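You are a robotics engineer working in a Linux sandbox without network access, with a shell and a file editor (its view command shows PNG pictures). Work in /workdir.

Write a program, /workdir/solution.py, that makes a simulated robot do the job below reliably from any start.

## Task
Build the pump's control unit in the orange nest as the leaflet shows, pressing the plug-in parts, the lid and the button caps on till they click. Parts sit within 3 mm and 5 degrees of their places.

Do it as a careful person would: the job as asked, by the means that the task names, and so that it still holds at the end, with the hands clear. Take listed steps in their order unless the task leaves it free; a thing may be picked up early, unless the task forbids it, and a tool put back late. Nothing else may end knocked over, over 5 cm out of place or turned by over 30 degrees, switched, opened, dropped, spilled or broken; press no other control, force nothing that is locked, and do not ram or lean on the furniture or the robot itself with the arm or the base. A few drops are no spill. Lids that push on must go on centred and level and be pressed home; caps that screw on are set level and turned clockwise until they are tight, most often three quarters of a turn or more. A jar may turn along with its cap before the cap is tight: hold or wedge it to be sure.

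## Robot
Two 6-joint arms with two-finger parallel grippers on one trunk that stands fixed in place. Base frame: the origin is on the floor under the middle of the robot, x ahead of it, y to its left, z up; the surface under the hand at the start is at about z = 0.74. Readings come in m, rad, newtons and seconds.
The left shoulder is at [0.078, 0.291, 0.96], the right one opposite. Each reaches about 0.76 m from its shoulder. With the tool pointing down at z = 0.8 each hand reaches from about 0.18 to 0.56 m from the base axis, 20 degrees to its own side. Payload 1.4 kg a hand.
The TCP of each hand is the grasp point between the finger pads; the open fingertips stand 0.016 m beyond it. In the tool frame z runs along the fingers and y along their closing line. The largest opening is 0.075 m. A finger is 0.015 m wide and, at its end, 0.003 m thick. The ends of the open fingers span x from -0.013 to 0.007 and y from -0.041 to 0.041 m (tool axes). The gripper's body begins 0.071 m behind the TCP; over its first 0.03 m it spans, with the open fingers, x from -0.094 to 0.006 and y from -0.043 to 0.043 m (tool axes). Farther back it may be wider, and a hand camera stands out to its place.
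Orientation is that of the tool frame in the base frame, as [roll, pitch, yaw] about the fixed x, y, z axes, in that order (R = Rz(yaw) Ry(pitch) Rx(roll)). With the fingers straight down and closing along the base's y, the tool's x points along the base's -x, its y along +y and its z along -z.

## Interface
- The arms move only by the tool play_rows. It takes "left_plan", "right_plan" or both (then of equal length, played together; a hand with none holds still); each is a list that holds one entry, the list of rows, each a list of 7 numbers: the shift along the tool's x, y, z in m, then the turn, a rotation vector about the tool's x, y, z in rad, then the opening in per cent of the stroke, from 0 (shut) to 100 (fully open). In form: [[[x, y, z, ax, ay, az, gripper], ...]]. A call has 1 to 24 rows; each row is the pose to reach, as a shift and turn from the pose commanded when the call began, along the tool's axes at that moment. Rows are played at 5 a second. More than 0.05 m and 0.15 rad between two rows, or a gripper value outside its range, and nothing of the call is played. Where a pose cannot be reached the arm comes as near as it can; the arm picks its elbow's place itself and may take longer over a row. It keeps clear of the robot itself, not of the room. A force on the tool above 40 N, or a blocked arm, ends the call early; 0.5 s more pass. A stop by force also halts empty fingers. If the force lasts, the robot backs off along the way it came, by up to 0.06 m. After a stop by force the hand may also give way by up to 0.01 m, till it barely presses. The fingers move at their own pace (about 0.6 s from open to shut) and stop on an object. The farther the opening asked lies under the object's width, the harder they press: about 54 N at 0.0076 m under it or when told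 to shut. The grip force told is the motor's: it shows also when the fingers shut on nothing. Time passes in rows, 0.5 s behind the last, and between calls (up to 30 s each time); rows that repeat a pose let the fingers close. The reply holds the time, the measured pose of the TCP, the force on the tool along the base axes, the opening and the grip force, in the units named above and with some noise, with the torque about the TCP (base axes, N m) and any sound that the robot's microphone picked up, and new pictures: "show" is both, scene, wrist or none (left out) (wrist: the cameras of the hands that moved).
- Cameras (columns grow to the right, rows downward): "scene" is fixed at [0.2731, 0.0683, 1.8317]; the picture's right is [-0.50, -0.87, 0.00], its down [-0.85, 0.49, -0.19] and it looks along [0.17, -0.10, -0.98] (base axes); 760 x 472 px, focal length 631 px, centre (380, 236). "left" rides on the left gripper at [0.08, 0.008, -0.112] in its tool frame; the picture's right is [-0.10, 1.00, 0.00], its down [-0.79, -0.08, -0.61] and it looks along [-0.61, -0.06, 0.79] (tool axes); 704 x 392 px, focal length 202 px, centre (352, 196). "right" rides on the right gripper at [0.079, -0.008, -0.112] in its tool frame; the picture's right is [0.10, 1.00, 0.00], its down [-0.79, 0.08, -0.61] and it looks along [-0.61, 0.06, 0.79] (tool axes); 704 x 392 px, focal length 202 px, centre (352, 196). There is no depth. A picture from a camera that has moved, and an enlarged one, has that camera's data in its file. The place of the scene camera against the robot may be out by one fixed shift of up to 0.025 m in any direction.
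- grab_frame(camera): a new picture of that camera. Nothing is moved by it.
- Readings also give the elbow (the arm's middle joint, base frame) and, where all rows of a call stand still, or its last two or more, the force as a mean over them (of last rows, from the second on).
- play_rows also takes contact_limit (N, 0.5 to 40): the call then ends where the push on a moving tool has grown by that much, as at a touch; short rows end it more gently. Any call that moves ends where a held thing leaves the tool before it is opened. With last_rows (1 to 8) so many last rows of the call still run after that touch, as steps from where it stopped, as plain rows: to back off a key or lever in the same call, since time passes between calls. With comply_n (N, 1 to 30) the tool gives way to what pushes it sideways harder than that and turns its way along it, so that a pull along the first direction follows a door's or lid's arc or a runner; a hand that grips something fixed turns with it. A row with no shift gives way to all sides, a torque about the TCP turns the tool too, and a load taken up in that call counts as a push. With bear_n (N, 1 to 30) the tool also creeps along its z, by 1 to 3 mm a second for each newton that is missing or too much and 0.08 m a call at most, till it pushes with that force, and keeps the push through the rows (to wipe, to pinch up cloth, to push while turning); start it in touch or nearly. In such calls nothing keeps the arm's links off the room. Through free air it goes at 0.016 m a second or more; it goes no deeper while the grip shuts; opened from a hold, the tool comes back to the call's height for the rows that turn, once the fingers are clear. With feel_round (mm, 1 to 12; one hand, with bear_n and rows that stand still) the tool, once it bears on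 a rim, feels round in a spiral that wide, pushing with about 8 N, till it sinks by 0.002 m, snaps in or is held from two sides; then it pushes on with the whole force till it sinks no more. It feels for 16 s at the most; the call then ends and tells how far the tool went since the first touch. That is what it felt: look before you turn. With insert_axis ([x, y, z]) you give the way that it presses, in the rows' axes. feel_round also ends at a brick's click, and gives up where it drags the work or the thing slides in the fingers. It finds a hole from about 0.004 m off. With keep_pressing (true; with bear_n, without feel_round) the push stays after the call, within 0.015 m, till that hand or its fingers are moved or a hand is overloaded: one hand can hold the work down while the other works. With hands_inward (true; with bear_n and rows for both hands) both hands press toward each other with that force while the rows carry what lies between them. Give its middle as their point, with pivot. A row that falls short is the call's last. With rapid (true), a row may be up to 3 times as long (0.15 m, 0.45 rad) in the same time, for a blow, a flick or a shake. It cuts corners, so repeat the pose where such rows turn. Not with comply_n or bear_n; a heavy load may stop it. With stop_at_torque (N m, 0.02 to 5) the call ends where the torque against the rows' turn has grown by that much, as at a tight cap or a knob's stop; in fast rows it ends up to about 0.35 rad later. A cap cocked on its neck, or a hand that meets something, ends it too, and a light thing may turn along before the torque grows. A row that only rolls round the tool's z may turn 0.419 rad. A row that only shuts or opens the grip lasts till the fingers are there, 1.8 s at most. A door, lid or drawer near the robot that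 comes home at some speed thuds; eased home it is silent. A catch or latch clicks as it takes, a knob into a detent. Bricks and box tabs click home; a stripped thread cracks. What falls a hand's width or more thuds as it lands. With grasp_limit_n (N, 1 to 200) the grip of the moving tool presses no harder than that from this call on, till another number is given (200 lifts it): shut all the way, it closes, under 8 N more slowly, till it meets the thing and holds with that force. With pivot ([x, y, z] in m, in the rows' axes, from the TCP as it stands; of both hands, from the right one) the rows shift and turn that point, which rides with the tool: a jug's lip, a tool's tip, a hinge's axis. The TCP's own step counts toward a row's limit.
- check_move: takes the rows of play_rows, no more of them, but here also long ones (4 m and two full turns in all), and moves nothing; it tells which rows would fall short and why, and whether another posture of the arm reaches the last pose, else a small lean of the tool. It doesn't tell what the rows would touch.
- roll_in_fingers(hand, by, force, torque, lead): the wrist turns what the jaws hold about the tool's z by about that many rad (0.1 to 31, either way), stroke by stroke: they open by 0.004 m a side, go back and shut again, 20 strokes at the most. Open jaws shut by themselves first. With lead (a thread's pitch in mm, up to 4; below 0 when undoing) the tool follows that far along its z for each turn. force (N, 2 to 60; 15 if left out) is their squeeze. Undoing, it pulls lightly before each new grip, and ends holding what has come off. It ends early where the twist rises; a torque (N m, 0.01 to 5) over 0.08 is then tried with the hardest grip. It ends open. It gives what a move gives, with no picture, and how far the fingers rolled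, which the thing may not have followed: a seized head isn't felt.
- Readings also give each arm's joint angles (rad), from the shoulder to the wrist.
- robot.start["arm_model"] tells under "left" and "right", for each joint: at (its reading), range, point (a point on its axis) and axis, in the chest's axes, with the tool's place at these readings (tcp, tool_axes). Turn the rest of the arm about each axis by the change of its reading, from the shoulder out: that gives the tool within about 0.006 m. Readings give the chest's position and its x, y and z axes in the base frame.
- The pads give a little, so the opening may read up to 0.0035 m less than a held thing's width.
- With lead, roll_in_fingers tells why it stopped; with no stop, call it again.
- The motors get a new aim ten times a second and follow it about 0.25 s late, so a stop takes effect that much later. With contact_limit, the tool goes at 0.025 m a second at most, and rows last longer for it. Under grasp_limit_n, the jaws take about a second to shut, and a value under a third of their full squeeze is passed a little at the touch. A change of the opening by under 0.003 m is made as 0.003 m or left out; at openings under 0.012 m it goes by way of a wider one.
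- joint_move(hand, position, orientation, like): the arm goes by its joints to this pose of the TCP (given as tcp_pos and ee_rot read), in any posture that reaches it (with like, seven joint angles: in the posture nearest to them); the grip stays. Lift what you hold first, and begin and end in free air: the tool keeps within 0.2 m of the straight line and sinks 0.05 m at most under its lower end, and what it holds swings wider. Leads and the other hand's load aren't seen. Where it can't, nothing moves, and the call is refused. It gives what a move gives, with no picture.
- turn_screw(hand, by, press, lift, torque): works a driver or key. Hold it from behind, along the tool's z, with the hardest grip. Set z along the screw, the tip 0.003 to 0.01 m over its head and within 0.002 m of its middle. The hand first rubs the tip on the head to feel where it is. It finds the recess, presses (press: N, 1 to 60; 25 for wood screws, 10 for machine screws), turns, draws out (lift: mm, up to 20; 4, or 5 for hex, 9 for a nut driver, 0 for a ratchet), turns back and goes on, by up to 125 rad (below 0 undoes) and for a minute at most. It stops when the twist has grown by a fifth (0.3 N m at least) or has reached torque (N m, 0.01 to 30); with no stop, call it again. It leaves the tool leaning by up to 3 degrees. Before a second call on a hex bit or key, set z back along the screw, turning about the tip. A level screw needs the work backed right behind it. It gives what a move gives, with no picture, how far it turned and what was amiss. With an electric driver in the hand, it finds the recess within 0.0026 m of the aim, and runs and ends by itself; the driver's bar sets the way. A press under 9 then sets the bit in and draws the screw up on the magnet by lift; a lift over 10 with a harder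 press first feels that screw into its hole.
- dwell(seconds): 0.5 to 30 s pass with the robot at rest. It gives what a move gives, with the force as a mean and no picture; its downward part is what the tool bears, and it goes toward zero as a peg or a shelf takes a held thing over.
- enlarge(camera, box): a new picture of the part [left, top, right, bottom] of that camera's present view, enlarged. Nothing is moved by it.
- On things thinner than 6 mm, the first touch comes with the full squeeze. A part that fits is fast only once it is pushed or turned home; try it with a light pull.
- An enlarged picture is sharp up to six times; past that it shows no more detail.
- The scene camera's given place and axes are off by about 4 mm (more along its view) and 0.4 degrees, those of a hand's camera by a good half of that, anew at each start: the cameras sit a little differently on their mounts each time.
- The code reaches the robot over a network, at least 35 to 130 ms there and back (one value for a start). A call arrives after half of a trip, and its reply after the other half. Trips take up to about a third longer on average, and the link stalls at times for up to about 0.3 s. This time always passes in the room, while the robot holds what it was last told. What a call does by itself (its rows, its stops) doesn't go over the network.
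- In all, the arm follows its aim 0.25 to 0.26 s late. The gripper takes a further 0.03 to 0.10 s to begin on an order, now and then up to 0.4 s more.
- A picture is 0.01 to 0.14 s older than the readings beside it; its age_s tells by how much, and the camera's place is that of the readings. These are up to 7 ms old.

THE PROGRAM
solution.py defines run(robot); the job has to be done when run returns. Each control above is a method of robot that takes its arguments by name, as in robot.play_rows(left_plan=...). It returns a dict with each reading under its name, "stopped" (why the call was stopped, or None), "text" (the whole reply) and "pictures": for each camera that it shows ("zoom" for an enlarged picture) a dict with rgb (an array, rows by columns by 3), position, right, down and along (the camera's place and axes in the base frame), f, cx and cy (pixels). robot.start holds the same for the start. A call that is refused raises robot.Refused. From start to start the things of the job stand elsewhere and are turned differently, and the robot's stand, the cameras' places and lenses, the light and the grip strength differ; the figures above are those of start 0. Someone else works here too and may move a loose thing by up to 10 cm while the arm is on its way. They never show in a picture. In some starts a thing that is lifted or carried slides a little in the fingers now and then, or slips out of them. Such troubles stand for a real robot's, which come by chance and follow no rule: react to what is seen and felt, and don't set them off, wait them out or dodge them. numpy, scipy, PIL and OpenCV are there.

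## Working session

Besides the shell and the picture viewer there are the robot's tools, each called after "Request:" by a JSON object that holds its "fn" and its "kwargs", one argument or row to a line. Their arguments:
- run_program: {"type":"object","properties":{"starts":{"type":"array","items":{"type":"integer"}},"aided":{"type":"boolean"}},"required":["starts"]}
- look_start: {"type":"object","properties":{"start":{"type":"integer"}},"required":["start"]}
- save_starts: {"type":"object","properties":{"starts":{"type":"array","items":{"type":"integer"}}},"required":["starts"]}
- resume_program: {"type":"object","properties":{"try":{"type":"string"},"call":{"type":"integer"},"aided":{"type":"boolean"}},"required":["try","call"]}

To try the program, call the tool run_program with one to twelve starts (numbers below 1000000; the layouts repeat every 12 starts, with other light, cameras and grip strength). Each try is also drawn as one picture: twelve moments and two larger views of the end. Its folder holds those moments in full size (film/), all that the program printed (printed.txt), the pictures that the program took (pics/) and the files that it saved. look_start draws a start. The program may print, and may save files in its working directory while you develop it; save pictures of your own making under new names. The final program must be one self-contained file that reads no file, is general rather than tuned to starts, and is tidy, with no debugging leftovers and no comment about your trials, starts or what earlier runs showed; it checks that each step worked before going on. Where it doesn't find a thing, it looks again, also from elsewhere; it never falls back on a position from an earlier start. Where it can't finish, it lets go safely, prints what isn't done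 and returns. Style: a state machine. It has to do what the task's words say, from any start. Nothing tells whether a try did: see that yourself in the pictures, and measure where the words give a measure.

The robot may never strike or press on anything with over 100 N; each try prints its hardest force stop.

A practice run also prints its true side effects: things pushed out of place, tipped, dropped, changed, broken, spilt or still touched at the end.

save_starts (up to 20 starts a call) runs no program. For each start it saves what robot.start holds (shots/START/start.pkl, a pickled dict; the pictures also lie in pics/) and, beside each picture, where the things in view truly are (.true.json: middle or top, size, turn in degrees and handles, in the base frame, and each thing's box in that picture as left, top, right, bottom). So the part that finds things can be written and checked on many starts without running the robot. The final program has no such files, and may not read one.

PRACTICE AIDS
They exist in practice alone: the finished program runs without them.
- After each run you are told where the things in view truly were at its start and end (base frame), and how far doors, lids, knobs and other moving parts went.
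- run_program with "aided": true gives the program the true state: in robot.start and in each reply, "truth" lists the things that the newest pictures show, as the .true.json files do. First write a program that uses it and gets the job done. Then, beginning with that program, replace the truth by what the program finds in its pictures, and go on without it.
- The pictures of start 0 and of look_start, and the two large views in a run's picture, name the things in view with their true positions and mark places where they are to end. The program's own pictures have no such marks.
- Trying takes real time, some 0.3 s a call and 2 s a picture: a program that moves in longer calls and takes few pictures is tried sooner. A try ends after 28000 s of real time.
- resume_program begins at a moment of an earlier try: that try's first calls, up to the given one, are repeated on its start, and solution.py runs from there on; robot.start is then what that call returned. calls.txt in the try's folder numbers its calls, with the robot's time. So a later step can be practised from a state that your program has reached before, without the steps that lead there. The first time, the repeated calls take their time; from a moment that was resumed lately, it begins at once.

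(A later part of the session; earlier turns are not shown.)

View /workdir/v/o.png

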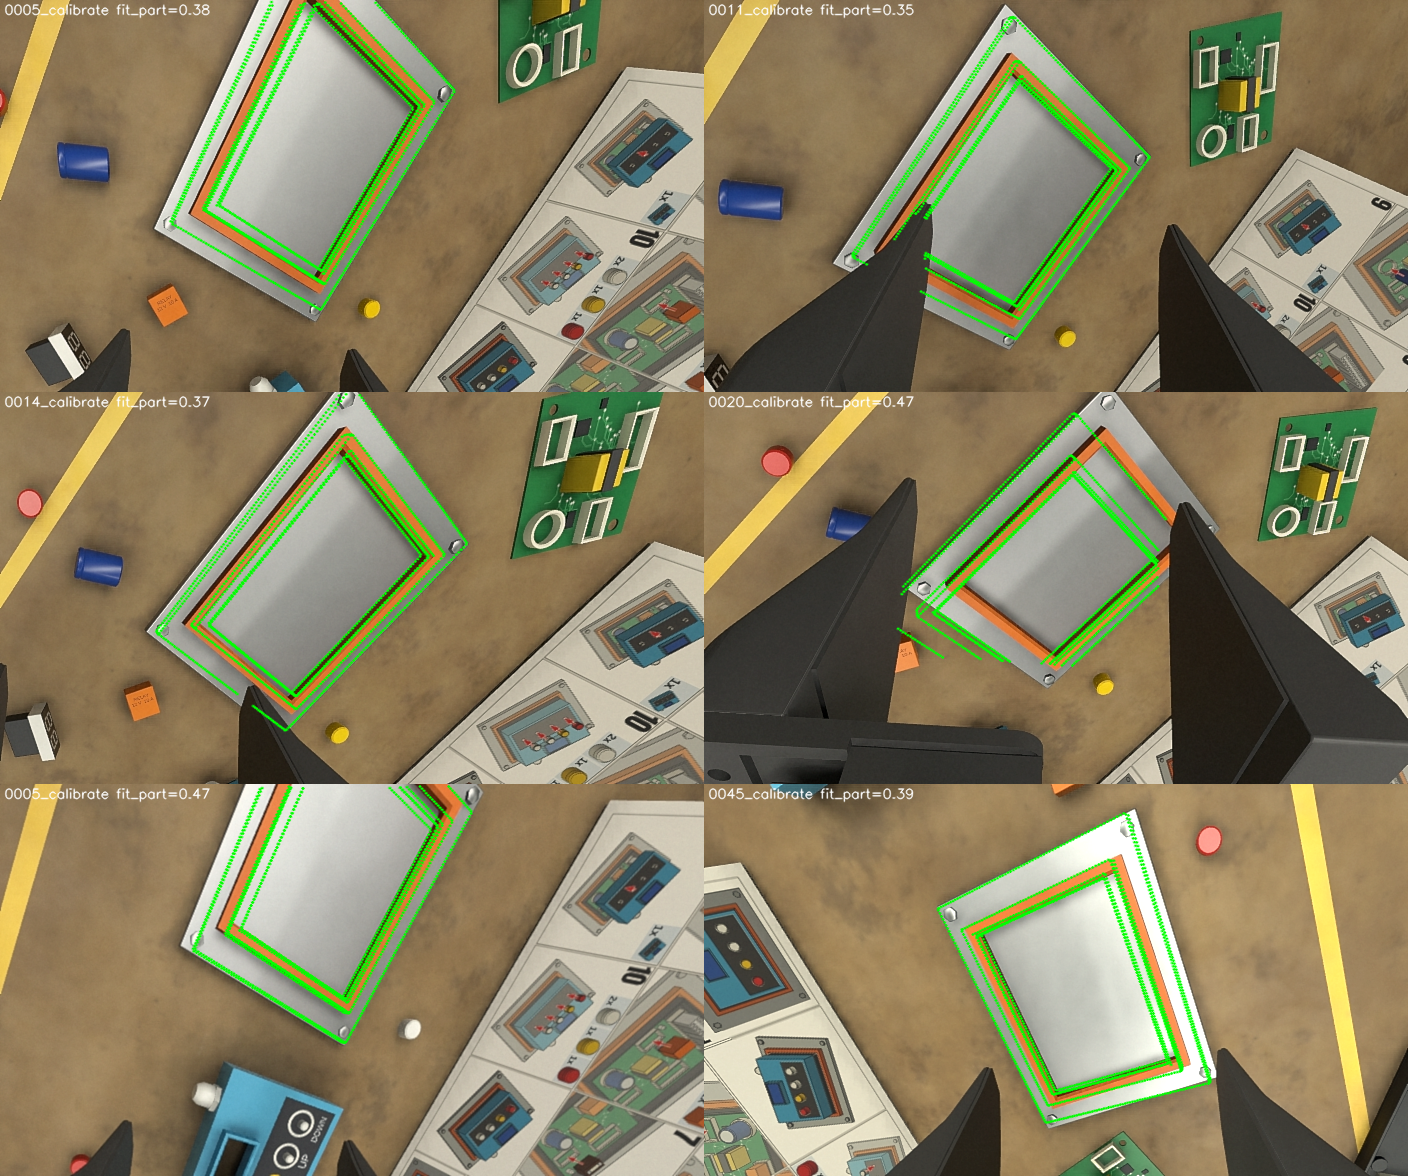

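```bash
cd /workdir && wc -l src/*.py && cat build.sh && cat dev/harness.py
```

```text
   75 src/1_geo.py
  154 src/2_solid.py
  131 src/3_parts.py
  290 src/4_vision.py
  317 src/5_arm.py
  193 src/6_plan.py
  512 src/7_job.py
 1672 total
#!/bin/bash
# build.sh [final | STOP_PART [RESUME_STATE]]
cd /workdir
cat src/[1-9]_*.py > core.py
if [ "$1" = final ]; then cp core.py solution.py; else
{ cat core.py; echo; echo "STOP='$1'; RESUME='$2'; STATES='prepare calibrate survey next_part look look_for_top lost plan pick carry replan set_down recover align lower feel press check push_home finish'.split()"; cat dev/harness.py; } > solution.py; fi
python3 -m py_compile solution.py


# ================= development harness (not part of the final program)
import pickle, os, time, traceback, sys
np.set_printoptions(precision=2, suppress=True, linewidth=200)
_print = print
_trace = open('trace.txt', 'w', buffering=1)
def print(*a, **k):
    _print(*a, file=_trace)
    if str(a[0]).startswith(('gave up', 'Traceback', 'not done', 'the control', 'move interrupted')) or 'Error' in str(a[0]): _print(str(a[0])[-500:], *a[1:])
DEV = dict(n=0, calls=0, state='', truth={}, t0=time.time(), clock=0, log=[])
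class Spy:
    def __init__(self, robot):
        self._r = robot; self.start = robot.start; self.Refused = robot.Refused
    def __getattr__(self, name):
        f = getattr(self._r, name)
        def call(**kw):
            DEV['calls'] += 1
            r = f(**kw)
            DEV['clock'] = r.get('clock', DEV['clock'])
            for t in r.get('truth', []) or []:
                DEV['truth'].setdefault(t['name'], []).append((DEV['calls'], t))
            extra = [l for l in r['text'].split('\n') if not l.startswith(('left', 'right', 'chest', 'clock'))]
            if name in ('play_rows', 'joint_move') and extra: print('      >', DEV['calls'], ' | '.join(extra)[:300])
            DEV['log'].append((DEV['calls'], name, kw, {k: v for k, v in r.items() if k not in ('pictures', 'text')}))
            return r
        return call
_fit = fit
FITS = []
def fit(group, T, picture, others, doubt, reach, axes=np.eye(3)):
    out = _fit(group, T, picture, others, doubt, reach, axes)
    FITS.append((picture, group, T, others, doubt, reach, axes, out, sys._getframe(2 if sys._getframe(1).f_code.co_name == 'fit_part' else 1).f_code.co_name))
    return out
_develop = Arm.develop
def flush():
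    if not FITS: return
    pics = {}
    for f in FITS: pics.setdefault(id(f[0]), []).append(f)
    for fs in pics.values():
        p = fs[0][0]; q = Picture(np.clip(p.rgb, 0, 255).astype('uint8'), p.T, p.f, *p.centre)
        pickle.dump((q, [f[1:] for f in fs]), open(f'fit_{getattr(p, "call", 0):04d}_{DEV["state"]}.pkl', 'wb'))
        best = {}
        for f in fs:
            key = (f[8], f[1][-1][0][0].colour)
            best[key] = max(best.get(key, 0), f[7][1])
        print('      fit', getattr(p, 'call', 0), ' '.join(f'{k[0]}/{k[1]}={v:.2f}' for k, v in best.items()))
    FITS.clear()
def develop(self, shot):
    flush()
    p = _develop(self, shot); p.call = DEV['calls']
    if shot['f'] < 210: pickle.dump((Picture(np.clip(p.rgb, 0, 255).astype('uint8'), p.T, p.f, *p.centre), self.fingers()), open(f'wide_{p.call:04d}.pkl', 'wb'))
    return p
Arm.develop = develop
def dump_state(job, state):
    r = job.robot; job.robot = None
    for a in job.arms: a.robot = None
    class P(pickle.Pickler):
        def persistent_id(self, o):
            if isinstance(o, Kind): return next(k for k, v in globals().items() if v is o and k.isupper())
    P(open(f'state_{DEV["calls"]:04d}.pkl', 'wb')).dump((job, state.__name__, DEV['calls'], {h: {**r.start['pictures'][h]} for h in SIDE}))
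    job.robot = r
    for a in job.arms: a.robot = r
def load_state(path):
    class U(pickle.Unpickler):
        def persistent_load(self, k): return globals()[k]
        def find_class(self, m, n): return globals()[n] if n in globals() and isinstance(globals()[n], type) else super().find_class(m, n)
    return U(open(path, 'rb')).load()
def traced(f):
    @functools.wraps(f)
    def g(job):
        flush(); DEV['state'] = f.__name__
        dump_state(job, f)
        print(f'[{DEV["calls"]} {DEV["clock"]:.0f}s {time.time() - DEV["t0"]:.0f}r] {f.__name__} {job.part.name if job.part else ""}', flush=True)
        if STOP and job.part and job.part.name == STOP: raise GiveUp('dev stop')
        out = f(job)
        if f.__name__ == 'plan' and job.step:
            s = job.step; a = s.arm
            def d(T): return f'{(T[:3,3]*1000).round().astype(int)} tilt {math.degrees(math.acos(min(1,-T[2,2])))*np.sign(-T[2,0]):.0f} q {np.degrees(a.joints(T)).round().astype(int)}'
            print(f'      {a.hand} w={s.width*1000:.0f} {d(s.source@s.grip)} -> {"SEAT" if s.final else "bench up=%.1f" % s.target[2,2]} {d(s.target@s.grip)}')
        if f.__name__ == 'calibrate':
            for a in job.arms: print('      ', a.hand, np.degrees(a.offsets), to_twist(a.mount @ inv(camera_mount(a.side))) * 1000)
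            e = np.array([to_twist(inv(job.nest) @ a.tool(q) @ a.mount @ s) for a, q, s in job.sightings])
            print('       nest', job.nest[:3, 3] * 1000, round(math.degrees(math.atan2(job.nest[1, 0], job.nest[0, 0])), 1), len(e), 'rms', e[:, :3].std(0) * 1000, np.degrees(e[:, 3:].std(0)))
        return out
    return g
for _n in STATES:
    if hasattr(Job, _n): setattr(Job, _n, traced(getattr(Job, _n)))
_run = run
def run(robot):
    import types
    m = sys.modules.setdefault(Job.__module__, types.ModuleType(Job.__module__)); m.__dict__.update({k: v for k, v in globals().items() if isinstance(v, type)})
    spy = Spy(robot)
    try:
        if RESUME:
            job, name, DEV['calls'], pics = load_state(RESUME)
            spy.start = {**robot.start, 'pictures': pics}; job.robot = spy
            for a in job.arms: a.robot = spy
            try: job.run(getattr(job, name))
            except GiveUp as e: print('gave up:', e)
        else: _run(spy)
    except Exception:
        print(traceback.format_exc()[-1500:])
    flush()
    pickle.dump((DEV['log'], DEV['truth']), open('log.pkl', 'wb'))
    sys.stdout.flush()
```

```bash
cd /workdir && cat src/1_geo.py src/2_solid.py src/3_parts.py
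```

```text
"""Builds the pump's control unit in the orange nest.

The hand cameras find every part by fitting a model of its edges. Each arm first calibrates
itself on the nest. A planner chooses hand and grip, and sets a part down in between where it
has to be stood up, turned or handed over. A state machine (class Job) takes the parts through
look, plan, pick, align, press and check in the leaflet's order.
"""
import functools
import itertools
import math

import cv2
import numpy as np
from scipy.optimize import least_squares
from scipy.spatial.transform import Rotation

MM = 0.001
DEG = math.pi / 180
BENCH = 0.74
UP = np.array([0, 0, 1.0])


# ---------------------------------------------------------------- rigid motions

def rot(axis, angle):
    c, s = math.cos(angle), math.sin(angle)
    if axis == 'x':
        return np.array([[1, 0, 0], [0, c, -s], [0, s, c]])
    if axis == 'y':
        return np.array([[c, 0, s], [0, 1, 0], [-s, 0, c]])
    return np.array([[c, -s, 0], [s, c, 0], [0, 0, 1]])


def pose(R=None, p=(0, 0, 0)):
    T = np.eye(4)
    if R is not None:
        T[:3, :3] = R
    T[:3, 3] = p
    return T


def inv(T):
    return pose(T[:3, :3].T, -T[:3, :3].T @ T[:3, 3])


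def apply(T, points):
    return np.asarray(points) @ T[:3, :3].T + T[:3, 3]


def from_twist(v):
    """Pose from a shift and a rotation vector."""
    return pose(Rotation.from_rotvec(v[3:]).as_matrix(), v[:3])


def to_twist(T):
    return np.r_[T[:3, 3], Rotation.from_matrix(T[:3, :3]).as_rotvec()]


def shifted(T, by):
    T = T.copy()
    T[..., :3, 3] += by
    return T


def turned(T, rotvec, about):
    R = Rotation.from_rotvec(rotvec).as_matrix()
    return pose(R, about - R @ about) @ T


def unit(v):
    return v / np.maximum(np.linalg.norm(v, axis=-1, keepdims=True), 1e-12)


def ramp(x, zero, one):
    return np.clip((x - zero) / (one - zero), 0, 1)


# ---------------------------------------------------------------- solids

# How faces look when they point up and when they point sideways.
LOOKS = {
    'bench': ((150, 125, 88), (150, 125, 88)),
    'hidden': ((50, 50, 50), (50, 50, 50)),
    'finger': ((50, 48, 44), (50, 48, 44)),
    'black': ((80, 80, 80), (28, 27, 24)),
    'white': ((240, 240, 225), (165, 155, 130)),
    'metal': ((190, 190, 190), (110, 90, 65)),
    'mirror': ((190, 190, 190), (110, 90, 65)),
    'orange': ((245, 130, 55), (165, 75, 25)),
    'green': ((30, 130, 65), (15, 55, 25)),
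    'yellow': ((220, 180, 30), (150, 115, 15)),
    'red': ((210, 40, 35), (130, 25, 15)),
    'brown': ((130, 75, 50), (65, 35, 18)),
    'navy': ((30, 55, 150), (22, 32, 85)),
    'blue': ((85, 175, 210), (45, 105, 120)),
}
COLOURS = list(LOOKS)
TOPS, SIDES = np.array(list(LOOKS.values()), float).transpose(1, 0, 2)


class Solid:
    """A convex piece of a part, bounded by planes, less an optional convex hole."""

    def __init__(self, colour, corners, normals, offsets, hole, bevel):
        self.colour, self.hole, self.bevel = colour, hole, bevel * MM
        scale = np.linalg.norm(normals, axis=1)
        self.normals, self.offsets = normals / scale[:, None], offsets / scale
        self.corners, self.lo, self.hi = corners, corners.min(0), corners.max(0)

    def span(self, origin, rays):
        """Where rays enter and leave, and the normals facing them there."""
        rate = rays @ self.normals.T
        rate = np.where(np.abs(rate) < 1e-9, 1e-9, rate)
        t = (self.offsets - self.normals @ origin) / rate
        enter, leave = np.where(rate < 0, t, -np.inf), np.where(rate > 0, t, np.inf)
        return enter.max(1), leave.min(1), self.normals[enter.argmax(1)], -self.normals[leave.argmin(1)]


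class Block(Solid):
    """A box given in mm. With flare its sides lean out by that much towards the top
    (one number, or four for -x, +x, -y, +y)."""

    def __init__(self, colour, x, y, z, hole=None, bevel=0.0, flare=0.0):
        a, b, c, d = np.ones(4) * flare
        height = z[1] - z[0]
        corners = np.array([(x[i] + k * (-a, b)[i], y[j] + k * (-c, d)[j], z[k])
                            for k in (0, 1) for i, j in ((0, 0), (1, 0), (1, 1), (0, 1))]) * MM
        normals = np.array([(0, 0, -1), (0, 0, 1), (0, -height, -c), (height, 0, -b), (0, height, -d), (-height, 0, -a)],
                           float)
        super().__init__(colour, corners, normals, (normals * corners[[0, 4, 0, 1, 2, 3]]).sum(1), hole, bevel)

    def outline(self, eye, step):
        """Points on the edges, with their directions."""
        points, tangents = [], []
        for k in range(4):
            after = (k + 1) % 4
            for i, j, faces in ((k, after, [0, k + 2]), (k + 4, after + 4, [1, k + 2]),
                                (after, after + 4, [k + 2, after + 2])):
                start, run = self.corners[i], self.corners[j] - self.corners[i]
                count = int(math.sqrt(run @ run) / step + 0.5)
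                if self.bevel:
                    a, b = self.normals[faces] @ (eye - start)
                    m = unit(np.abs([b, a]) if a * b < 0 else np.ones(2))
                    start = start + self.bevel * (m - 1) @ self.normals[faces]
                points.append(start + np.outer((np.arange(count) + 0.5) / max(count, 1), run))
                tangents.append(np.tile(unit(run), (count, 1)))
        return points, tangents


class Drum(Solid):
    """A cylinder along z, given in mm. With flare its radius grows by that much towards the top."""

    def __init__(self, colour, centre, radius, z, hole=None, bevel=0.0, flare=0.0):
        self.centre, self.radii = np.array(centre, float) * MM, np.array([radius, radius + flare]) * MM
        angle = np.arange(20) * math.pi / 10
        out = np.c_[np.cos(angle), np.sin(angle)]
        corners = np.concatenate([np.c_[self.centre + r * out, np.full(20, h * MM)] for r, h in zip(self.radii, z)])
        normals = np.r_[[(0, 0, -1), (0, 0, 1)], np.c_[out, np.full(20, -flare / (z[1] - z[0]))]]
        offsets = (normals * corners[np.r_[0, 20, 0:20]]).sum(1) - np.r_[0, 0, np.full(20, 0.006 * radius * MM)]
        super().__init__(colour, corners, normals, offsets, hole, bevel)

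    def outline(self, eye, step):
        """Points on the rims and on the two contour lines, with their directions."""
        points, tangents = [], []
        o = eye[:2] - self.centre
        for radius, z, up in zip(self.radii, (self.lo[2], self.hi[2]), (-1, 1)):
            count = max(8, int(2 * math.pi * radius / step))
            angle = 2 * math.pi * (np.arange(count) + 0.5) / count
            out = np.c_[np.cos(angle), np.sin(angle)]
            a, b = out @ o - radius, np.full(count, up * (eye[2] - z))
            inset = self.bevel * (unit(np.where((a * b < 0)[:, None], np.abs(np.c_[b, a]), 1.0)) - 1)
            points.append(np.c_[self.centre + out * (radius + inset[:, :1]), z + up * inset[:, 1]])
            tangents.append(np.c_[-out[:, 1], out[:, 0], np.zeros(count)])
        height = self.hi[2] - self.lo[2]
        count = int(height / step + 0.5)
        if np.hypot(*o) > radius == self.radii[0] and count:
            z = self.lo[2] + height * (np.arange(count) + 0.5) / count
            for side in (-1, 1):
                angle = math.atan2(o[1], o[0]) + side * math.acos(radius / np.hypot(*o))
                xy = self.centre + radius * np.array([math.cos(angle), math.sin(angle)])
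                points.append(np.c_[np.tile(xy, (count, 1)), z])
                tangents.append(np.tile([0, 0, 1.0], (count, 1)))
        return points, tangents


def cast(bodies, eye, rays):
    """First hits of rays on bodies (pairs of solids and pose): range, normal and colour."""
    reach = np.full(len(rays), np.inf)
    normal = np.zeros((len(rays), 3))
    colour = np.full(len(rays), COLOURS.index('bench'))
    for solids, T in bodies:
        R = T[:3, :3]
        origin, local = (eye - T[:3, 3]) @ R, rays @ R
        for solid in solids:
            middle = (solid.lo + solid.hi) / 2 - origin
            aside = middle @ middle - (local @ middle) ** 2
            near = np.flatnonzero(aside < ((solid.hi - solid.lo) ** 2).sum() / 4)
            if not len(near):
                continue
            t0, t1, n, _ = solid.span(origin, local[near])
            if solid.hole:
                h0, h1, _, m = solid.hole.span(origin, local[near])
                inside = (h0 <= t0 + 1e-7) & (t0 < h1)
                t0, n = np.where(inside, h1, t0), np.where(inside[:, None], m, n)
            hit = (t0 < t1 - 1e-7) & (t0 > 0) & (t0 < reach[near])
            near = near[hit]
            reach[near], normal[near], colour[near] = t0[hit], n[hit] @ R.T, COLOURS.index(solid.colour)
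    return reach, normal, colour


def corners_of(solids):
    return np.concatenate([solid.corners for solid in solids])


def frame(colour, centre, inner, z, wall, chamfer=(0, 0)):
    """A rim round a rectangular (two half widths) or round (one radius) opening with a lead-in."""
    def piece(grow, z, **more):
        if len(inner) == 1:
            return Drum(colour, centre, inner[0] + grow, z, **more)
        return Block(colour, *[(c - r - grow, c + r + grow) for c, r in zip(centre, inner)], z, **more)

    low, high = (z[0], z[1] - chamfer[1]), (z[1] - chamfer[1], z[1])
    lead_in = [piece(wall, high, hole=piece(0, high, flare=chamfer[0]))] if chamfer[1] else []
    return [piece(wall, low, hole=piece(0, low))] + lead_in


def pin(colour, centre, radius, z, chamfer):
    neck = z[1] - chamfer[1]
    return [Drum(colour, centre, radius, (z[0], neck)), Drum(colour, centre, radius, (neck, z[1]), flare=-chamfer[0])]


# ---------------------------------------------------------------- the parts (mm)

ROUND = 24
ON_ANY_FACE = (('x', 90), ('y', 90), ('x', 180))
ON_SIDE_OR_TOP = (('y', 90), ('x', 180))


class Kind:
    """A sort of part. Its origin is the middle of its underside.

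    turns:  how many turns about z look alike
    rests:  the turns from upright in which it can also lie
    holds:  pairs of faces to pinch: closing axis, middle, size along x, y, z
    levels: heights over the origin that the fingers may have to stay above
    marks:  patterned patches that tell top from bottom: middle and two half sides
    entry:  how far it goes down from the first touch to its seat
    clicks: whether it is pressed home
    """

    def __init__(self, colour, solids, turns=1, rests=(), holds=(), levels=(), marks=(), entry=0.0, clicks=False):
        self.colour, self.solids, self.clicks = colour, solids, clicks
        self.holds, self.levels = holds, np.array(levels) * MM
        self.marks, self.entry = np.array(marks) * MM, entry * MM
        self.corners = corners_of(solids)
        self.lo, self.hi = self.corners.min(0), self.corners.max(0)
        self.middle = np.r_[0, 0, (self.lo[2] + self.hi[2]) / 2]
        self.radius = np.linalg.norm(self.corners - self.middle, axis=1).max()
        self.large, self.round = self.radius > 0.05, turns == ROUND
        self.turns = np.array([pose(rot('z', 2 * math.pi * k / turns)) for k in range(turns)])
        self.rests = []
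        for axis, angle in (('x', 0), *rests):
            R = rot(axis, angle * DEG)
            self.rests.append(pose(R, np.r_[-(R @ self.middle)[:2], -(self.corners @ R[2]).min()]))

    def placed(self, rest, point, yaw):
        """Its pose when it rests over a point."""
        return pose(rot('z', yaw), point) @ rest

    def headings(self, rest, step):
        """The yaws that look different in this rest."""
        period = 2 * math.pi / (len(self.turns) if abs(rest[2, 2]) > 0.9 else 1)
        return np.arange(0, period - 1e-6, period if self.round and abs(rest[2, 2]) > 0.9 else step)


def plug(colour, size, marks):
    x, y, z = size
    return Kind(colour, [Block(colour, (-x / 2, x / 2), (-y / 2, y / 2), (0, z), bevel=0.58)], 2, ON_ANY_FACE,
                [(axis, (0, 0, z / 2), size) for axis in range(3)], (9.5, z - 8), marks, 7, True)


def button_cap(colour):
    return Kind(colour, pin(colour, (0, 0), 8, (0, 11.8), (1.2, 1.3)), ROUND, ON_SIDE_OR_TOP,
                [(1, (0, 0, 6), (5, 16, 12)), (2, (0, 0, 6), (12, 12, 12))], (2.5, 4),
                [((0, 0, 0), (0, 4.5, 0), (4.5, 0, 0))], 8, True)


def case_solids():
    solids = [Block('black', (-68, 68), (-52, 52), (0, 3.4)),
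              *frame('black', (0, 0), (65, 49), (3.4, 19.3), 3, (1.2, 1.3)),
              *frame('white', (-52, 0), (7.3, 30.3), (3.4, 12.5), 2.2, (1.0, 1.15)),
              *pin('white', (54, 36), 3.55, (8.2, 17.5), (1.5, 1.7)),
              *pin('white', (-33, -36), 2.55, (8.2, 17.5), (1.5, 1.7))]
    return solids + [Drum('black', at, 6.4, (3.4, 8.2)) for at in ((54, 36), (54, -36), (-33, 36), (-33, -36), (10.5, 0))]


def board_solids():
    solids = [Block('green', (-51.5, 51.5), (-45, 45), (0, 1.8)),
              Block('yellow', (-11.6, 10.6), (-18.1, 2.1), (1.8, 25.7), bevel=1),
              Block('black', (-12.9, 11.9), (-12, -4), (1.8, 27), bevel=0.6),
              *frame('white', (33.5, -27), (10.25,), (1.8, 8.7), 2.75, (0.8, 0.2))]
    for at, inner in (((-24.5, -34), (11.2, 6.7)), ((35.5, 12), (12.2, 6.2)), ((-12.5, 28), (16.2, 6.2))):
        solids += frame('white', at, inner, (1.8, 8.85), 2.2, (0.8, 0.2))
    return solids


def lid_solids():
    solids = [Block('blue', (-68, 68), (-52, 52), (6, 35)),
              Block('blue', (-64.6, 64.6), (-48.6, 48.6), (0, 6)),
              *frame('blue', (-2, 28), (21.9, 12.95), (35, 45.9), 2.1),
              Block('hidden', (-23.9, 19.9), (15.05, 40.95), (35, 44)),
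              Block('black', (-61.8, 61.8), (-46.8, 2.8), (35, 35.2)),
              Block('hidden', (26, 50), (52, 71), (9, 33))]
    return solids + [piece for x in (-45, -15, 15, 45) for piece in pin('white', (x, -20), 3.55, (35, 43), (0.9, 1.3))]


def sink_solids():
    fins = [Block('mirror', (-7, 7), (y - 0.95, y + 0.95), (0, 32)) for y in np.linspace(-29.05, 29.05, 11)]
    return [Block('mirror', (-2, 2), (-30, 30), (0, 32))] + fins


NEST = Kind('orange', [Block('metal', (-97, 97), (-77, 77), (-8.4, 0), bevel=0.5),
                       *frame('orange', (0, 0), (68.6, 52.6), (0, 9.9), 8, (2, 2.1))], 2)
CASE = Kind('black', case_solids(), levels=(11.5, 13), entry=10,
            holds=[(0, (66.5, 0, 12), (3, 30, 14.6)), (0, (-66.5, 0, 12), (3, 30, 14.6)),
                   (1, (8, 50.5, 12), (30, 3, 14.6)), (1, (8, -50.5, 12), (30, 3, 14.6))])
FIN_PITCH = 5.81 * MM
SINK = Kind('mirror', sink_solids(), 2, (('y', 90),), levels=(19, 23), entry=9.1, clicks=True,
            holds=[(0, (0, 0, 16), (14, 30, 32)), (1, (0, 0, 16), (14, 60, 32))])
BOARD = Kind('green', board_solids(), levels=(11.5, 15), entry=9.3,
             holds=[(0, (-0.5, -8, 14), (24.8, 8, 25)), (1, (-0.5, -8, 14), (22, 20.2, 23))])
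CAPACITOR = Kind('navy', [Drum('navy', (0, 0), 10, (0, 30), bevel=1.0)], ROUND, ON_SIDE_OR_TOP,
                 [(1, (0, 0, 15), (5, 20, 28)), (2, (0, 0, 15), (14, 14, 30))], (12, 20),
                 [((0, 0, 30), (4.5, 0, 0), (0, 4.5, 0))], 7, True)
RELAY = plug('orange', (22, 13, 24), [((0, -6.5, 16.5), (8, 0, 0), (0, 0, 4)), ((0, 6.5, 16.5), (0, 0, 4), (8, 0, 0))])
FUSE = plug('brown', (24, 12, 19), [((0, 0, 19), (9.5, 0, 0), (0, 4, 0))])
DISPLAY = Kind('black', [Block('black', (-16, 16), (-5.9, 5.9), (0, 23), bevel=0.5),
                         Block('white', (-20, 20), (-10.95, 10.95), (23, 33.75), bevel=0.5),
                         Block('black', (-19.85, 19.85), (-10.85, 10.85), (33.75, 33.85))],
               2, (('x', 77.5), ('y', 80), ('x', 180)), levels=(16, 22), entry=7, clicks=True,
               holds=[(0, (0, 0, 28.4), (40, 22, 10.8)), (1, (0, 0, 28.4), (24, 22, 10.8))])
LID = Kind('blue', lid_solids(), levels=(37,), entry=6, clicks=True,
           holds=[(0, (-2, 25, 40.5), (48, 24, 11)), (1, (0, 28, 40.5), (30, 30, 11))])
RED_CAP, YELLOW_CAP, WHITE_CAP = map(button_cap, ('red', 'yellow', 'white'))

# The leaflet's steps: name, kind, what it goes on, and where. x runs to the robot's right, y away from it.
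LEAFLET = (
    ('case', CASE, 'nest', (0, 0, 0)),
    ('heat sink', SINK, 'case', (-52, 0, 3.4)),
    ('board', BOARD, 'case', (10.5, 0, 8.2)),
    ('capacitor', CAPACITOR, 'board', (33.5, -27, 1.8)),
    ('relay', RELAY, 'board', (-24.5, -34, 1.8)),
    ('fuse carrier', FUSE, 'board', (35.5, 12, 1.8)),
    ('display', DISPLAY, 'board', (-12.5, 28, 1.8)),
    ('lid', LID, 'case', (0, 0, 13.3)),
    ('red cap', RED_CAP, 'lid', (-45, -20, 35.2)),
    ('yellow cap', YELLOW_CAP, 'lid', (-15, -20, 35.2)),
    ('first white cap', WHITE_CAP, 'lid', (15, -20, 35.2)),
    ('second white cap', WHITE_CAP, 'lid', (45, -20, 35.2)),
)
```

```bash
cd /workdir && cat src/4_vision.py
```

```text
# ---------------------------------------------------------------- pictures

BENCH_COLOUR = np.array(LOOKS['bench'][0], np.float32)

# Hue, its tolerance (degrees) and the least saturation of the coloured parts.
HUES = {'orange': (22, 9, 0.45), 'green': (138, 35, 0.3), 'yellow': (51, 8, 0.68), 'red': (358, 10, 0.35),
        'brown': (13, 12, 0.24), 'navy': (228, 16, 0.4), 'blue': (194, 16, 0.3)}


class Picture:
    """A picture with its camera's pose."""

    def __init__(self, rgb, T, f, cx, cy):
        self.rgb, self.T, self.f = rgb, T, f
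        self.centre = np.array([cx, cy], float)
        self.size = np.array(rgb.shape[1::-1])
        self.eye = T[:3, 3]

    def project(self, points):
        p = (points - self.eye) @ self.T[:3, :3]
        return self.centre + self.f * p[..., :2] / np.maximum(p[..., 2:], 1e-3)

    def rays(self, uv):
        flat = (np.atleast_2d(uv) - self.centre) / self.f
        return unit(np.c_[flat, np.ones(len(flat))] @ self.T[:3, :3].T)

    def contains(self, uv, margin=2):
        return ((uv > margin) & (uv < self.size - margin)).all(-1)

    def grain(self, points):
        """Metres to a pixel at these points."""
        return np.maximum((points - self.eye) @ self.T[:3, 2], 0.02) / self.f

    def sample(self, uv):
        return cv2.remap(self.rgb, (uv - 0.5).astype(np.float32), None, cv2.INTER_LINEAR,
                         borderMode=cv2.BORDER_REPLICATE)

    def reduced(self, by):
        if by <= 1:
            return self
        w, h = self.size // by
        rgb = cv2.resize(self.rgb[:h * by, :w * by], (w, h), interpolation=cv2.INTER_AREA)
        return Picture(rgb, self.T, self.f / by, *(self.centre / by))

    def covered(self, bodies):
        """The pixels that these bodies fill, with a margin."""
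        mask = np.zeros(self.rgb.shape[:2], np.uint8)
        for solids, T in bodies:
            for solid in solids:
                corners = apply(T, solid.corners)
                if self.grain(corners).min() > 0.02 / self.f:
                    cv2.fillConvexPoly(mask, cv2.convexHull(self.project(corners).astype(np.int32)), 1)
        return cv2.dilate(mask, np.ones((7, 7), np.uint8))


def tone(rgb):
    return np.log(rgb + 15.0)


def shade(colour, normal):
    """The colour that a face is expected to have."""
    up = np.where(normal.any(1), np.clip(normal[:, 2], 0, 1), 1)[:, None]
    return TOPS[colour] * up + SIDES[colour] * (1 - up)


def likeness(rgb, colour):
    """How much each pixel looks like a colour, from 0 to 1."""
    hue, saturation, value = cv2.split(cv2.cvtColor(rgb, cv2.COLOR_RGB2HSV))
    if colour == 'black':
        return np.maximum(ramp(saturation, 0.28, 0.18) * ramp(value, 150, 115), ramp(value, 60, 42))
    if colour == 'white':
        return ramp(saturation, 0.25, 0.15) * ramp(value, 130, 175)
    if colour == 'mirror':
        return np.maximum(ramp(saturation, 0.33, 0.22), ramp(value, 100, 70))
    middle, tolerance, least = HUES[colour]
    like = ramp(np.abs((hue - middle + 180) % 360 - 180), tolerance + 4, tolerance - 2)
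    like *= ramp(saturation, least - 0.07, least + 0.07)
    if colour in ('orange', 'brown'):
        like *= ramp(value + 200 * saturation, *((260, 300) if colour == 'orange' else (310, 270)))
    return like


def spot(kind, picture, grid, valid):
    """Blobs of a part's colour and size over a grid of bench points: (strength, point), strongest first."""
    cell = np.linalg.norm(grid[0, 1] - grid[0, 0])
    grid = grid + UP * (kind.hi[2] - kind.lo[2]) * (0.9 if kind is SINK else 0.5)
    uv = picture.project(grid)
    free = cv2.remap(valid, uv.astype(np.float32), None, cv2.INTER_NEAREST)
    like = likeness(picture.sample(uv), kind.colour) * free
    size = kind.radius / cell
    blob = cv2.GaussianBlur(like.astype(np.float32), (0, 0), 0.5 * size)
    far = int(1.8 * size)
    ring = np.zeros((2 * far + 1,) * 2, np.uint8)
    for angle in np.arange(24) * math.pi / 12:
        ring[far + round(far * math.sin(angle)), far + round(far * math.cos(angle))] = 1
    strength = blob - 0.9 * cv2.dilate(blob, ring)
    peaks = (blob == cv2.dilate(blob, np.ones((far, far), np.uint8))) & (strength > 0.03)
    return sorted(zip(strength[peaks], grid[peaks]), key=lambda lead: -lead[0])


# ---------------------------------------------------------------- fitting solids to pictures

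class Edges:
    """The edges that a picture should show of a group of bodies at pose T, and the change of colour across each."""

    def __init__(self, group, T, picture, others, step):
        points, tangents = [], []
        for solids, place in group:
            eye = apply(inv(T @ place), picture.eye)
            lines = [piece.outline(eye, step) for solid in solids for piece in (solid, solid.hole) if piece]
            points.append(apply(place, np.concatenate([p for line in lines for p in line[0]])))
            tangents.append(np.concatenate([t for line in lines for t in line[1]]) @ place[:3, :3].T)
        points, tangents = np.concatenate(points), np.concatenate(tangents)
        bevel = max(solid.bevel for solids, _ in group for solid in solids)
        bodies = [(solids, T @ place) for solids, place in group] + others
        world = apply(T, points)
        keep = np.flatnonzero(picture.contains(picture.project(world)))
        sight = world[keep] - picture.eye
        clear = cast(bodies, picture.eye, unit(sight))[0] > np.linalg.norm(sight, axis=1) - 0.6 * MM - 3 * bevel
        keep, sight = keep[clear], sight[clear]
        along = tangents[keep] @ T[:3, :3].T
        across = np.cross(unit(sight), along)
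        steep = np.linalg.norm(across, axis=1) > 0.25
        across = unit(across) * (0.3 * MM + 0.5 * bevel)
        (_, normal_a, a), (_, normal_b, b) = (cast(bodies, picture.eye, unit(sight + s * across)) for s in (-1, 1))
        change = tone(shade(b, normal_b)) - tone(shade(a, normal_a))
        hidden = (a == COLOURS.index('hidden')) | (b == COLOURS.index('hidden'))
        good = steep & ~hidden & (np.linalg.norm(change, axis=1) > 0.2)
        self.picture, self.points, self.change = picture, points[keep[good]], change[good]
        self.mirrored = ((a == COLOURS.index('mirror')) | (b == COLOURS.index('mirror')))[good]
        world = world[keep[good]]
        self.uv = picture.project(world)
        run = unit(picture.project(world + along[good] * 1e-4) - self.uv)
        self.normal = np.c_[-run[:, 1], run[:, 0]]
        towards = picture.project(world + across[good]) - self.uv
        self.normal *= np.sign((self.normal * towards).sum(1))[:, None]

    def find(self, reach):
        """Keeps the best few steps in colour within `reach` pixels across each edge."""
        offsets = np.arange(-reach - 3, reach + 4)
        line = self.uv[:, None] + offsets[None, :, None] * self.normal[:, None]
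        run = (self.normal[:, ::-1] * [1, -1])[:, None]
        profile = sum(self.picture.sample(line + k * run) for k in (-1.2, 0, 1.2)) / 3
        slope = np.linalg.norm(profile[:, 3:-1] - profile[:, 1:-3], axis=2)
        before, here, after = slope[:, :-2], slope[:, 1:-1], slope[:, 2:]
        change = tone(profile[:, 5:-1]) - tone(profile[:, 1:-5])
        size, wanted = np.linalg.norm(change, axis=2), np.linalg.norm(self.change, axis=1)[:, None]
        agree = np.maximum((unit(change) * unit(self.change)[:, None]).sum(2), 0.75 * self.mirrored[:, None])
        strength = np.clip((size - 0.06) / (0.05 + 0.35 * wanted), 0, 1) * (0.08 + 0.92 * agree ** 2)
        strength *= (here > before) & (here >= after)
        place = offsets[3:-3] + 0.5 * (before - after) / np.minimum(before + after - 2 * here, -1e-6)
        best = np.argsort(-strength, axis=1)[:, :4]
        self.places = np.take_along_axis(place, best, 1)
        self.strengths = np.take_along_axis(strength, best, 1)

    def misfit(self, T, spread):
        """Distances in pixels to the likeliest steps, their weights, and their rates with T's twist."""
        picture = self.picture
        p = (apply(T, self.points) - picture.eye) @ picture.T[:3, :3]
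        uv = picture.centre + picture.f * p[:, :2] / p[:, 2:]
        gaps = self.places - ((uv - self.uv) * self.normal).sum(1)[:, None]
        weights = self.strengths / (1 + (gaps / spread) ** 2) ** 2
        pick = np.arange(len(p)), weights.argmax(1)
        pull = np.c_[self.normal, -(self.normal * p[:, :2]).sum(1) / p[:, 2]] * picture.f / p[:, 2:]
        pull = pull @ picture.T[:3, :3].T @ T[:3, :3]
        return gaps[pick], weights[pick], np.c_[pull, np.cross(self.points, pull)]


def alone(kind):
    return [(kind.solids, np.eye(4))]


def measure(group):
    """The middle of a group of bodies, and its diagonal."""
    corners = np.concatenate([apply(place, corners_of(solids)) for solids, place in group])
    return (corners.min(0) + corners.max(0)) / 2, np.linalg.norm(np.ptp(corners, axis=0))


def fit(group, T, picture, others, doubt, reach, axes=np.eye(3)):
    """Pulls a group's edges onto the picture's from up to `reach` metres off.

    doubt is how far T may be out: three shifts in mm and three turns in degrees, along `axes`.
    Returns the pose and the share of the expected edges that were found."""
    middle, diagonal = measure(group)
    into = axes.T @ T[:3, :3]
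    scale = np.block([[into, into @ np.cross(middle, np.eye(3))], [np.zeros((3, 3)), into]])
    scale /= (np.array(doubt) * np.repeat([MM, DEG], 3))[:, None]
    prior, expected = scale.T @ scale, inv(T)
    while True:
        last = reach <= MM
        centre = apply(T, middle)
        view = picture.reduced(int(reach / picture.grain(centre) / 7))
        grain = view.grain(centre)
        edges = Edges(group, T, view, others, diagonal / (70 if last else 40))
        if len(edges.points) < 12:
            return T, 0.0
        edges.find(max(3, int(reach / grain + 1)))
        for part in (0.7, 0.5, 0.35, 0.25, 0.25, 0.25):
            spread = max(part * reach / grain, 1.2)
            gap, found, J = edges.misfit(T, spread)
            weight = found * min(1, 30 / len(found)) / (0.25 * spread) ** 2
            pull = J.T @ (gap * weight) - prior @ to_twist(expected @ T)
            T = T @ from_twist(np.linalg.solve(J.T @ (J * weight[:, None]) + prior, pull))
        if last:
            return T, found.mean()
        reach = max(reach / 2.5, MM)


def fit_part(kind, T, *setting):
    """Like fit, for one part. The heat sink also fits fairly well a fin too far, so its neighbours are tried."""
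    best = fit(alone(kind), T, *setting)
    for way in (1, -1) if kind is SINK else ():
        for _ in range(3):
            other = fit(alone(kind), best[0] @ pose(None, (0, way * FIN_PITCH, 0)), *setting)
            if other[1] < best[1] + 0.01:
                break
            best = other
    return best


def search(group, guesses, picture, others, reach):
    """Slides each guessed pose over the picture by up to `reach` metres; returns the poses, best first."""
    middle, diagonal = measure(group)
    centre = apply(guesses[0], middle)
    picture = picture.reduced(int(min(diagonal / 32, 2.5 * MM) / picture.grain(centre) + 0.5))
    radius = int(reach / picture.grain(centre)) + 1
    image = cv2.GaussianBlur(tone(picture.rgb), (0, 0), 0.8)
    slope = np.concatenate([cv2.Sobel(image, cv2.CV_32F, *d) / 8 for d in ((1, 0), (0, 1))], axis=2)
    slope /= np.sqrt((slope ** 2).sum(2, keepdims=True) + 0.05 ** 2)
    slope = np.pad(slope, ((radius, radius), (radius, radius), (0, 0)))
    width = 2 * radius + 1
    away = np.hypot(*np.mgrid[-radius:radius + 1, -radius:radius + 1]) / radius
    results = []
    for T in guesses:
        edges = Edges(group, T, picture, others, diagonal / 20)
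        if len(edges.points) < 8:
            continue
        wanted = (edges.normal[:, :, None] * unit(edges.change)[:, None]).reshape(-1, 6).astype(np.float32)
        score = sum(slope[v:v + width, u:u + width] @ w for (u, v), w in zip(edges.uv.astype(int), wanted))
        score = score / (len(wanted) + 8) - 0.05 * away ** 2
        v, u = np.unravel_index(score.argmax(), score.shape)
        centre = apply(T, middle)
        ray = picture.rays(picture.project(centre) + [u - radius, v - radius])[0]
        reached = (centre[2] - picture.eye[2]) / ray[2] if ray[2] < -0.3 else np.linalg.norm(centre - picture.eye)
        results.append((score[v, u], shifted(T, picture.eye + reached * ray - centre)))
    return [T for _, T in sorted(results, key=lambda result: -result[0])]


def colour_match(kind, T, picture, others):
    """How well the part's faces of its main colour have that colour in the picture."""
    uv = picture.project(apply(T, kind.corners))
    uv = np.stack(np.meshgrid(*np.linspace(uv.min(0), uv.max(0), 40).T), -1).reshape(-1, 2)
    uv = uv[picture.contains(uv)]
    if not len(uv):
        return 0.0
    rays = picture.rays(uv)
    reach, _, colour = cast([(kind.solids, T)], picture.eye, rays)
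    mine = (colour == COLOURS.index(kind.colour)) & (reach < cast(others, picture.eye, rays)[0])
    return likeness(picture.sample(uv[None]), kind.colour)[0][mine].sum() / (mine.sum() + 1)


def marks_seen(kind, T, picture, others):
    """Above 0 where the marks that should face the camera show a pattern, below 0 where they are plain."""
    evidence = 0.0
    a, b = np.meshgrid(*[np.linspace(-1, 1, 40)] * 2)
    for middle, u, v in kind.marks:
        points = apply(T, middle + np.outer(a, u) + np.outer(b, v))
        sight = points - picture.eye
        uv = picture.project(points)
        seen = picture.contains(uv) & (cast(others, picture.eye, unit(sight))[0] > np.linalg.norm(sight, axis=1))
        if seen.mean() > 0.6 and unit(sight.mean(0)) @ T[:3, :3] @ unit(np.cross(u, v)) < -0.3:
            rgb = picture.sample(uv[seen][None])
            low, high = np.percentile(tone(rgb[0]), (3, 97), axis=0)
            pattern = max(ramp((high - low).max(), 0.15, 0.35), 1 - 3 * likeness(rgb, kind.colour).mean())
            evidence += 2 * pattern - 1
    return evidence


def recognise(kind, point, picture, others, reach, doubt=(20, 20, 3, 1, 1, 20)):
    """Tries every rest and heading of a part near a point on the bench; returns its pose and a score from 0 to 1."""
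    step = (7.5 if kind.radius > 0.03 else 15) * DEG
    guesses = [kind.placed(rest, point, yaw) for rest in kind.rests for yaw in kind.headings(rest, step)]
    best = (-1, guesses[0], 0.0)
    for T in search(alone(kind), guesses, picture, others, reach)[:4 if kind.large else 8]:
        T, share = fit_part(kind, T, picture, others, doubt, (7 if kind.large else 2.5) * MM)
        score = share * ramp(colour_match(kind, T, picture, others), 0.1, 0.4)
        best = max(best, (score + 0.08 * marks_seen(kind, T, picture, others), T, score), key=lambda found: found[0])
    return best[1:]
```

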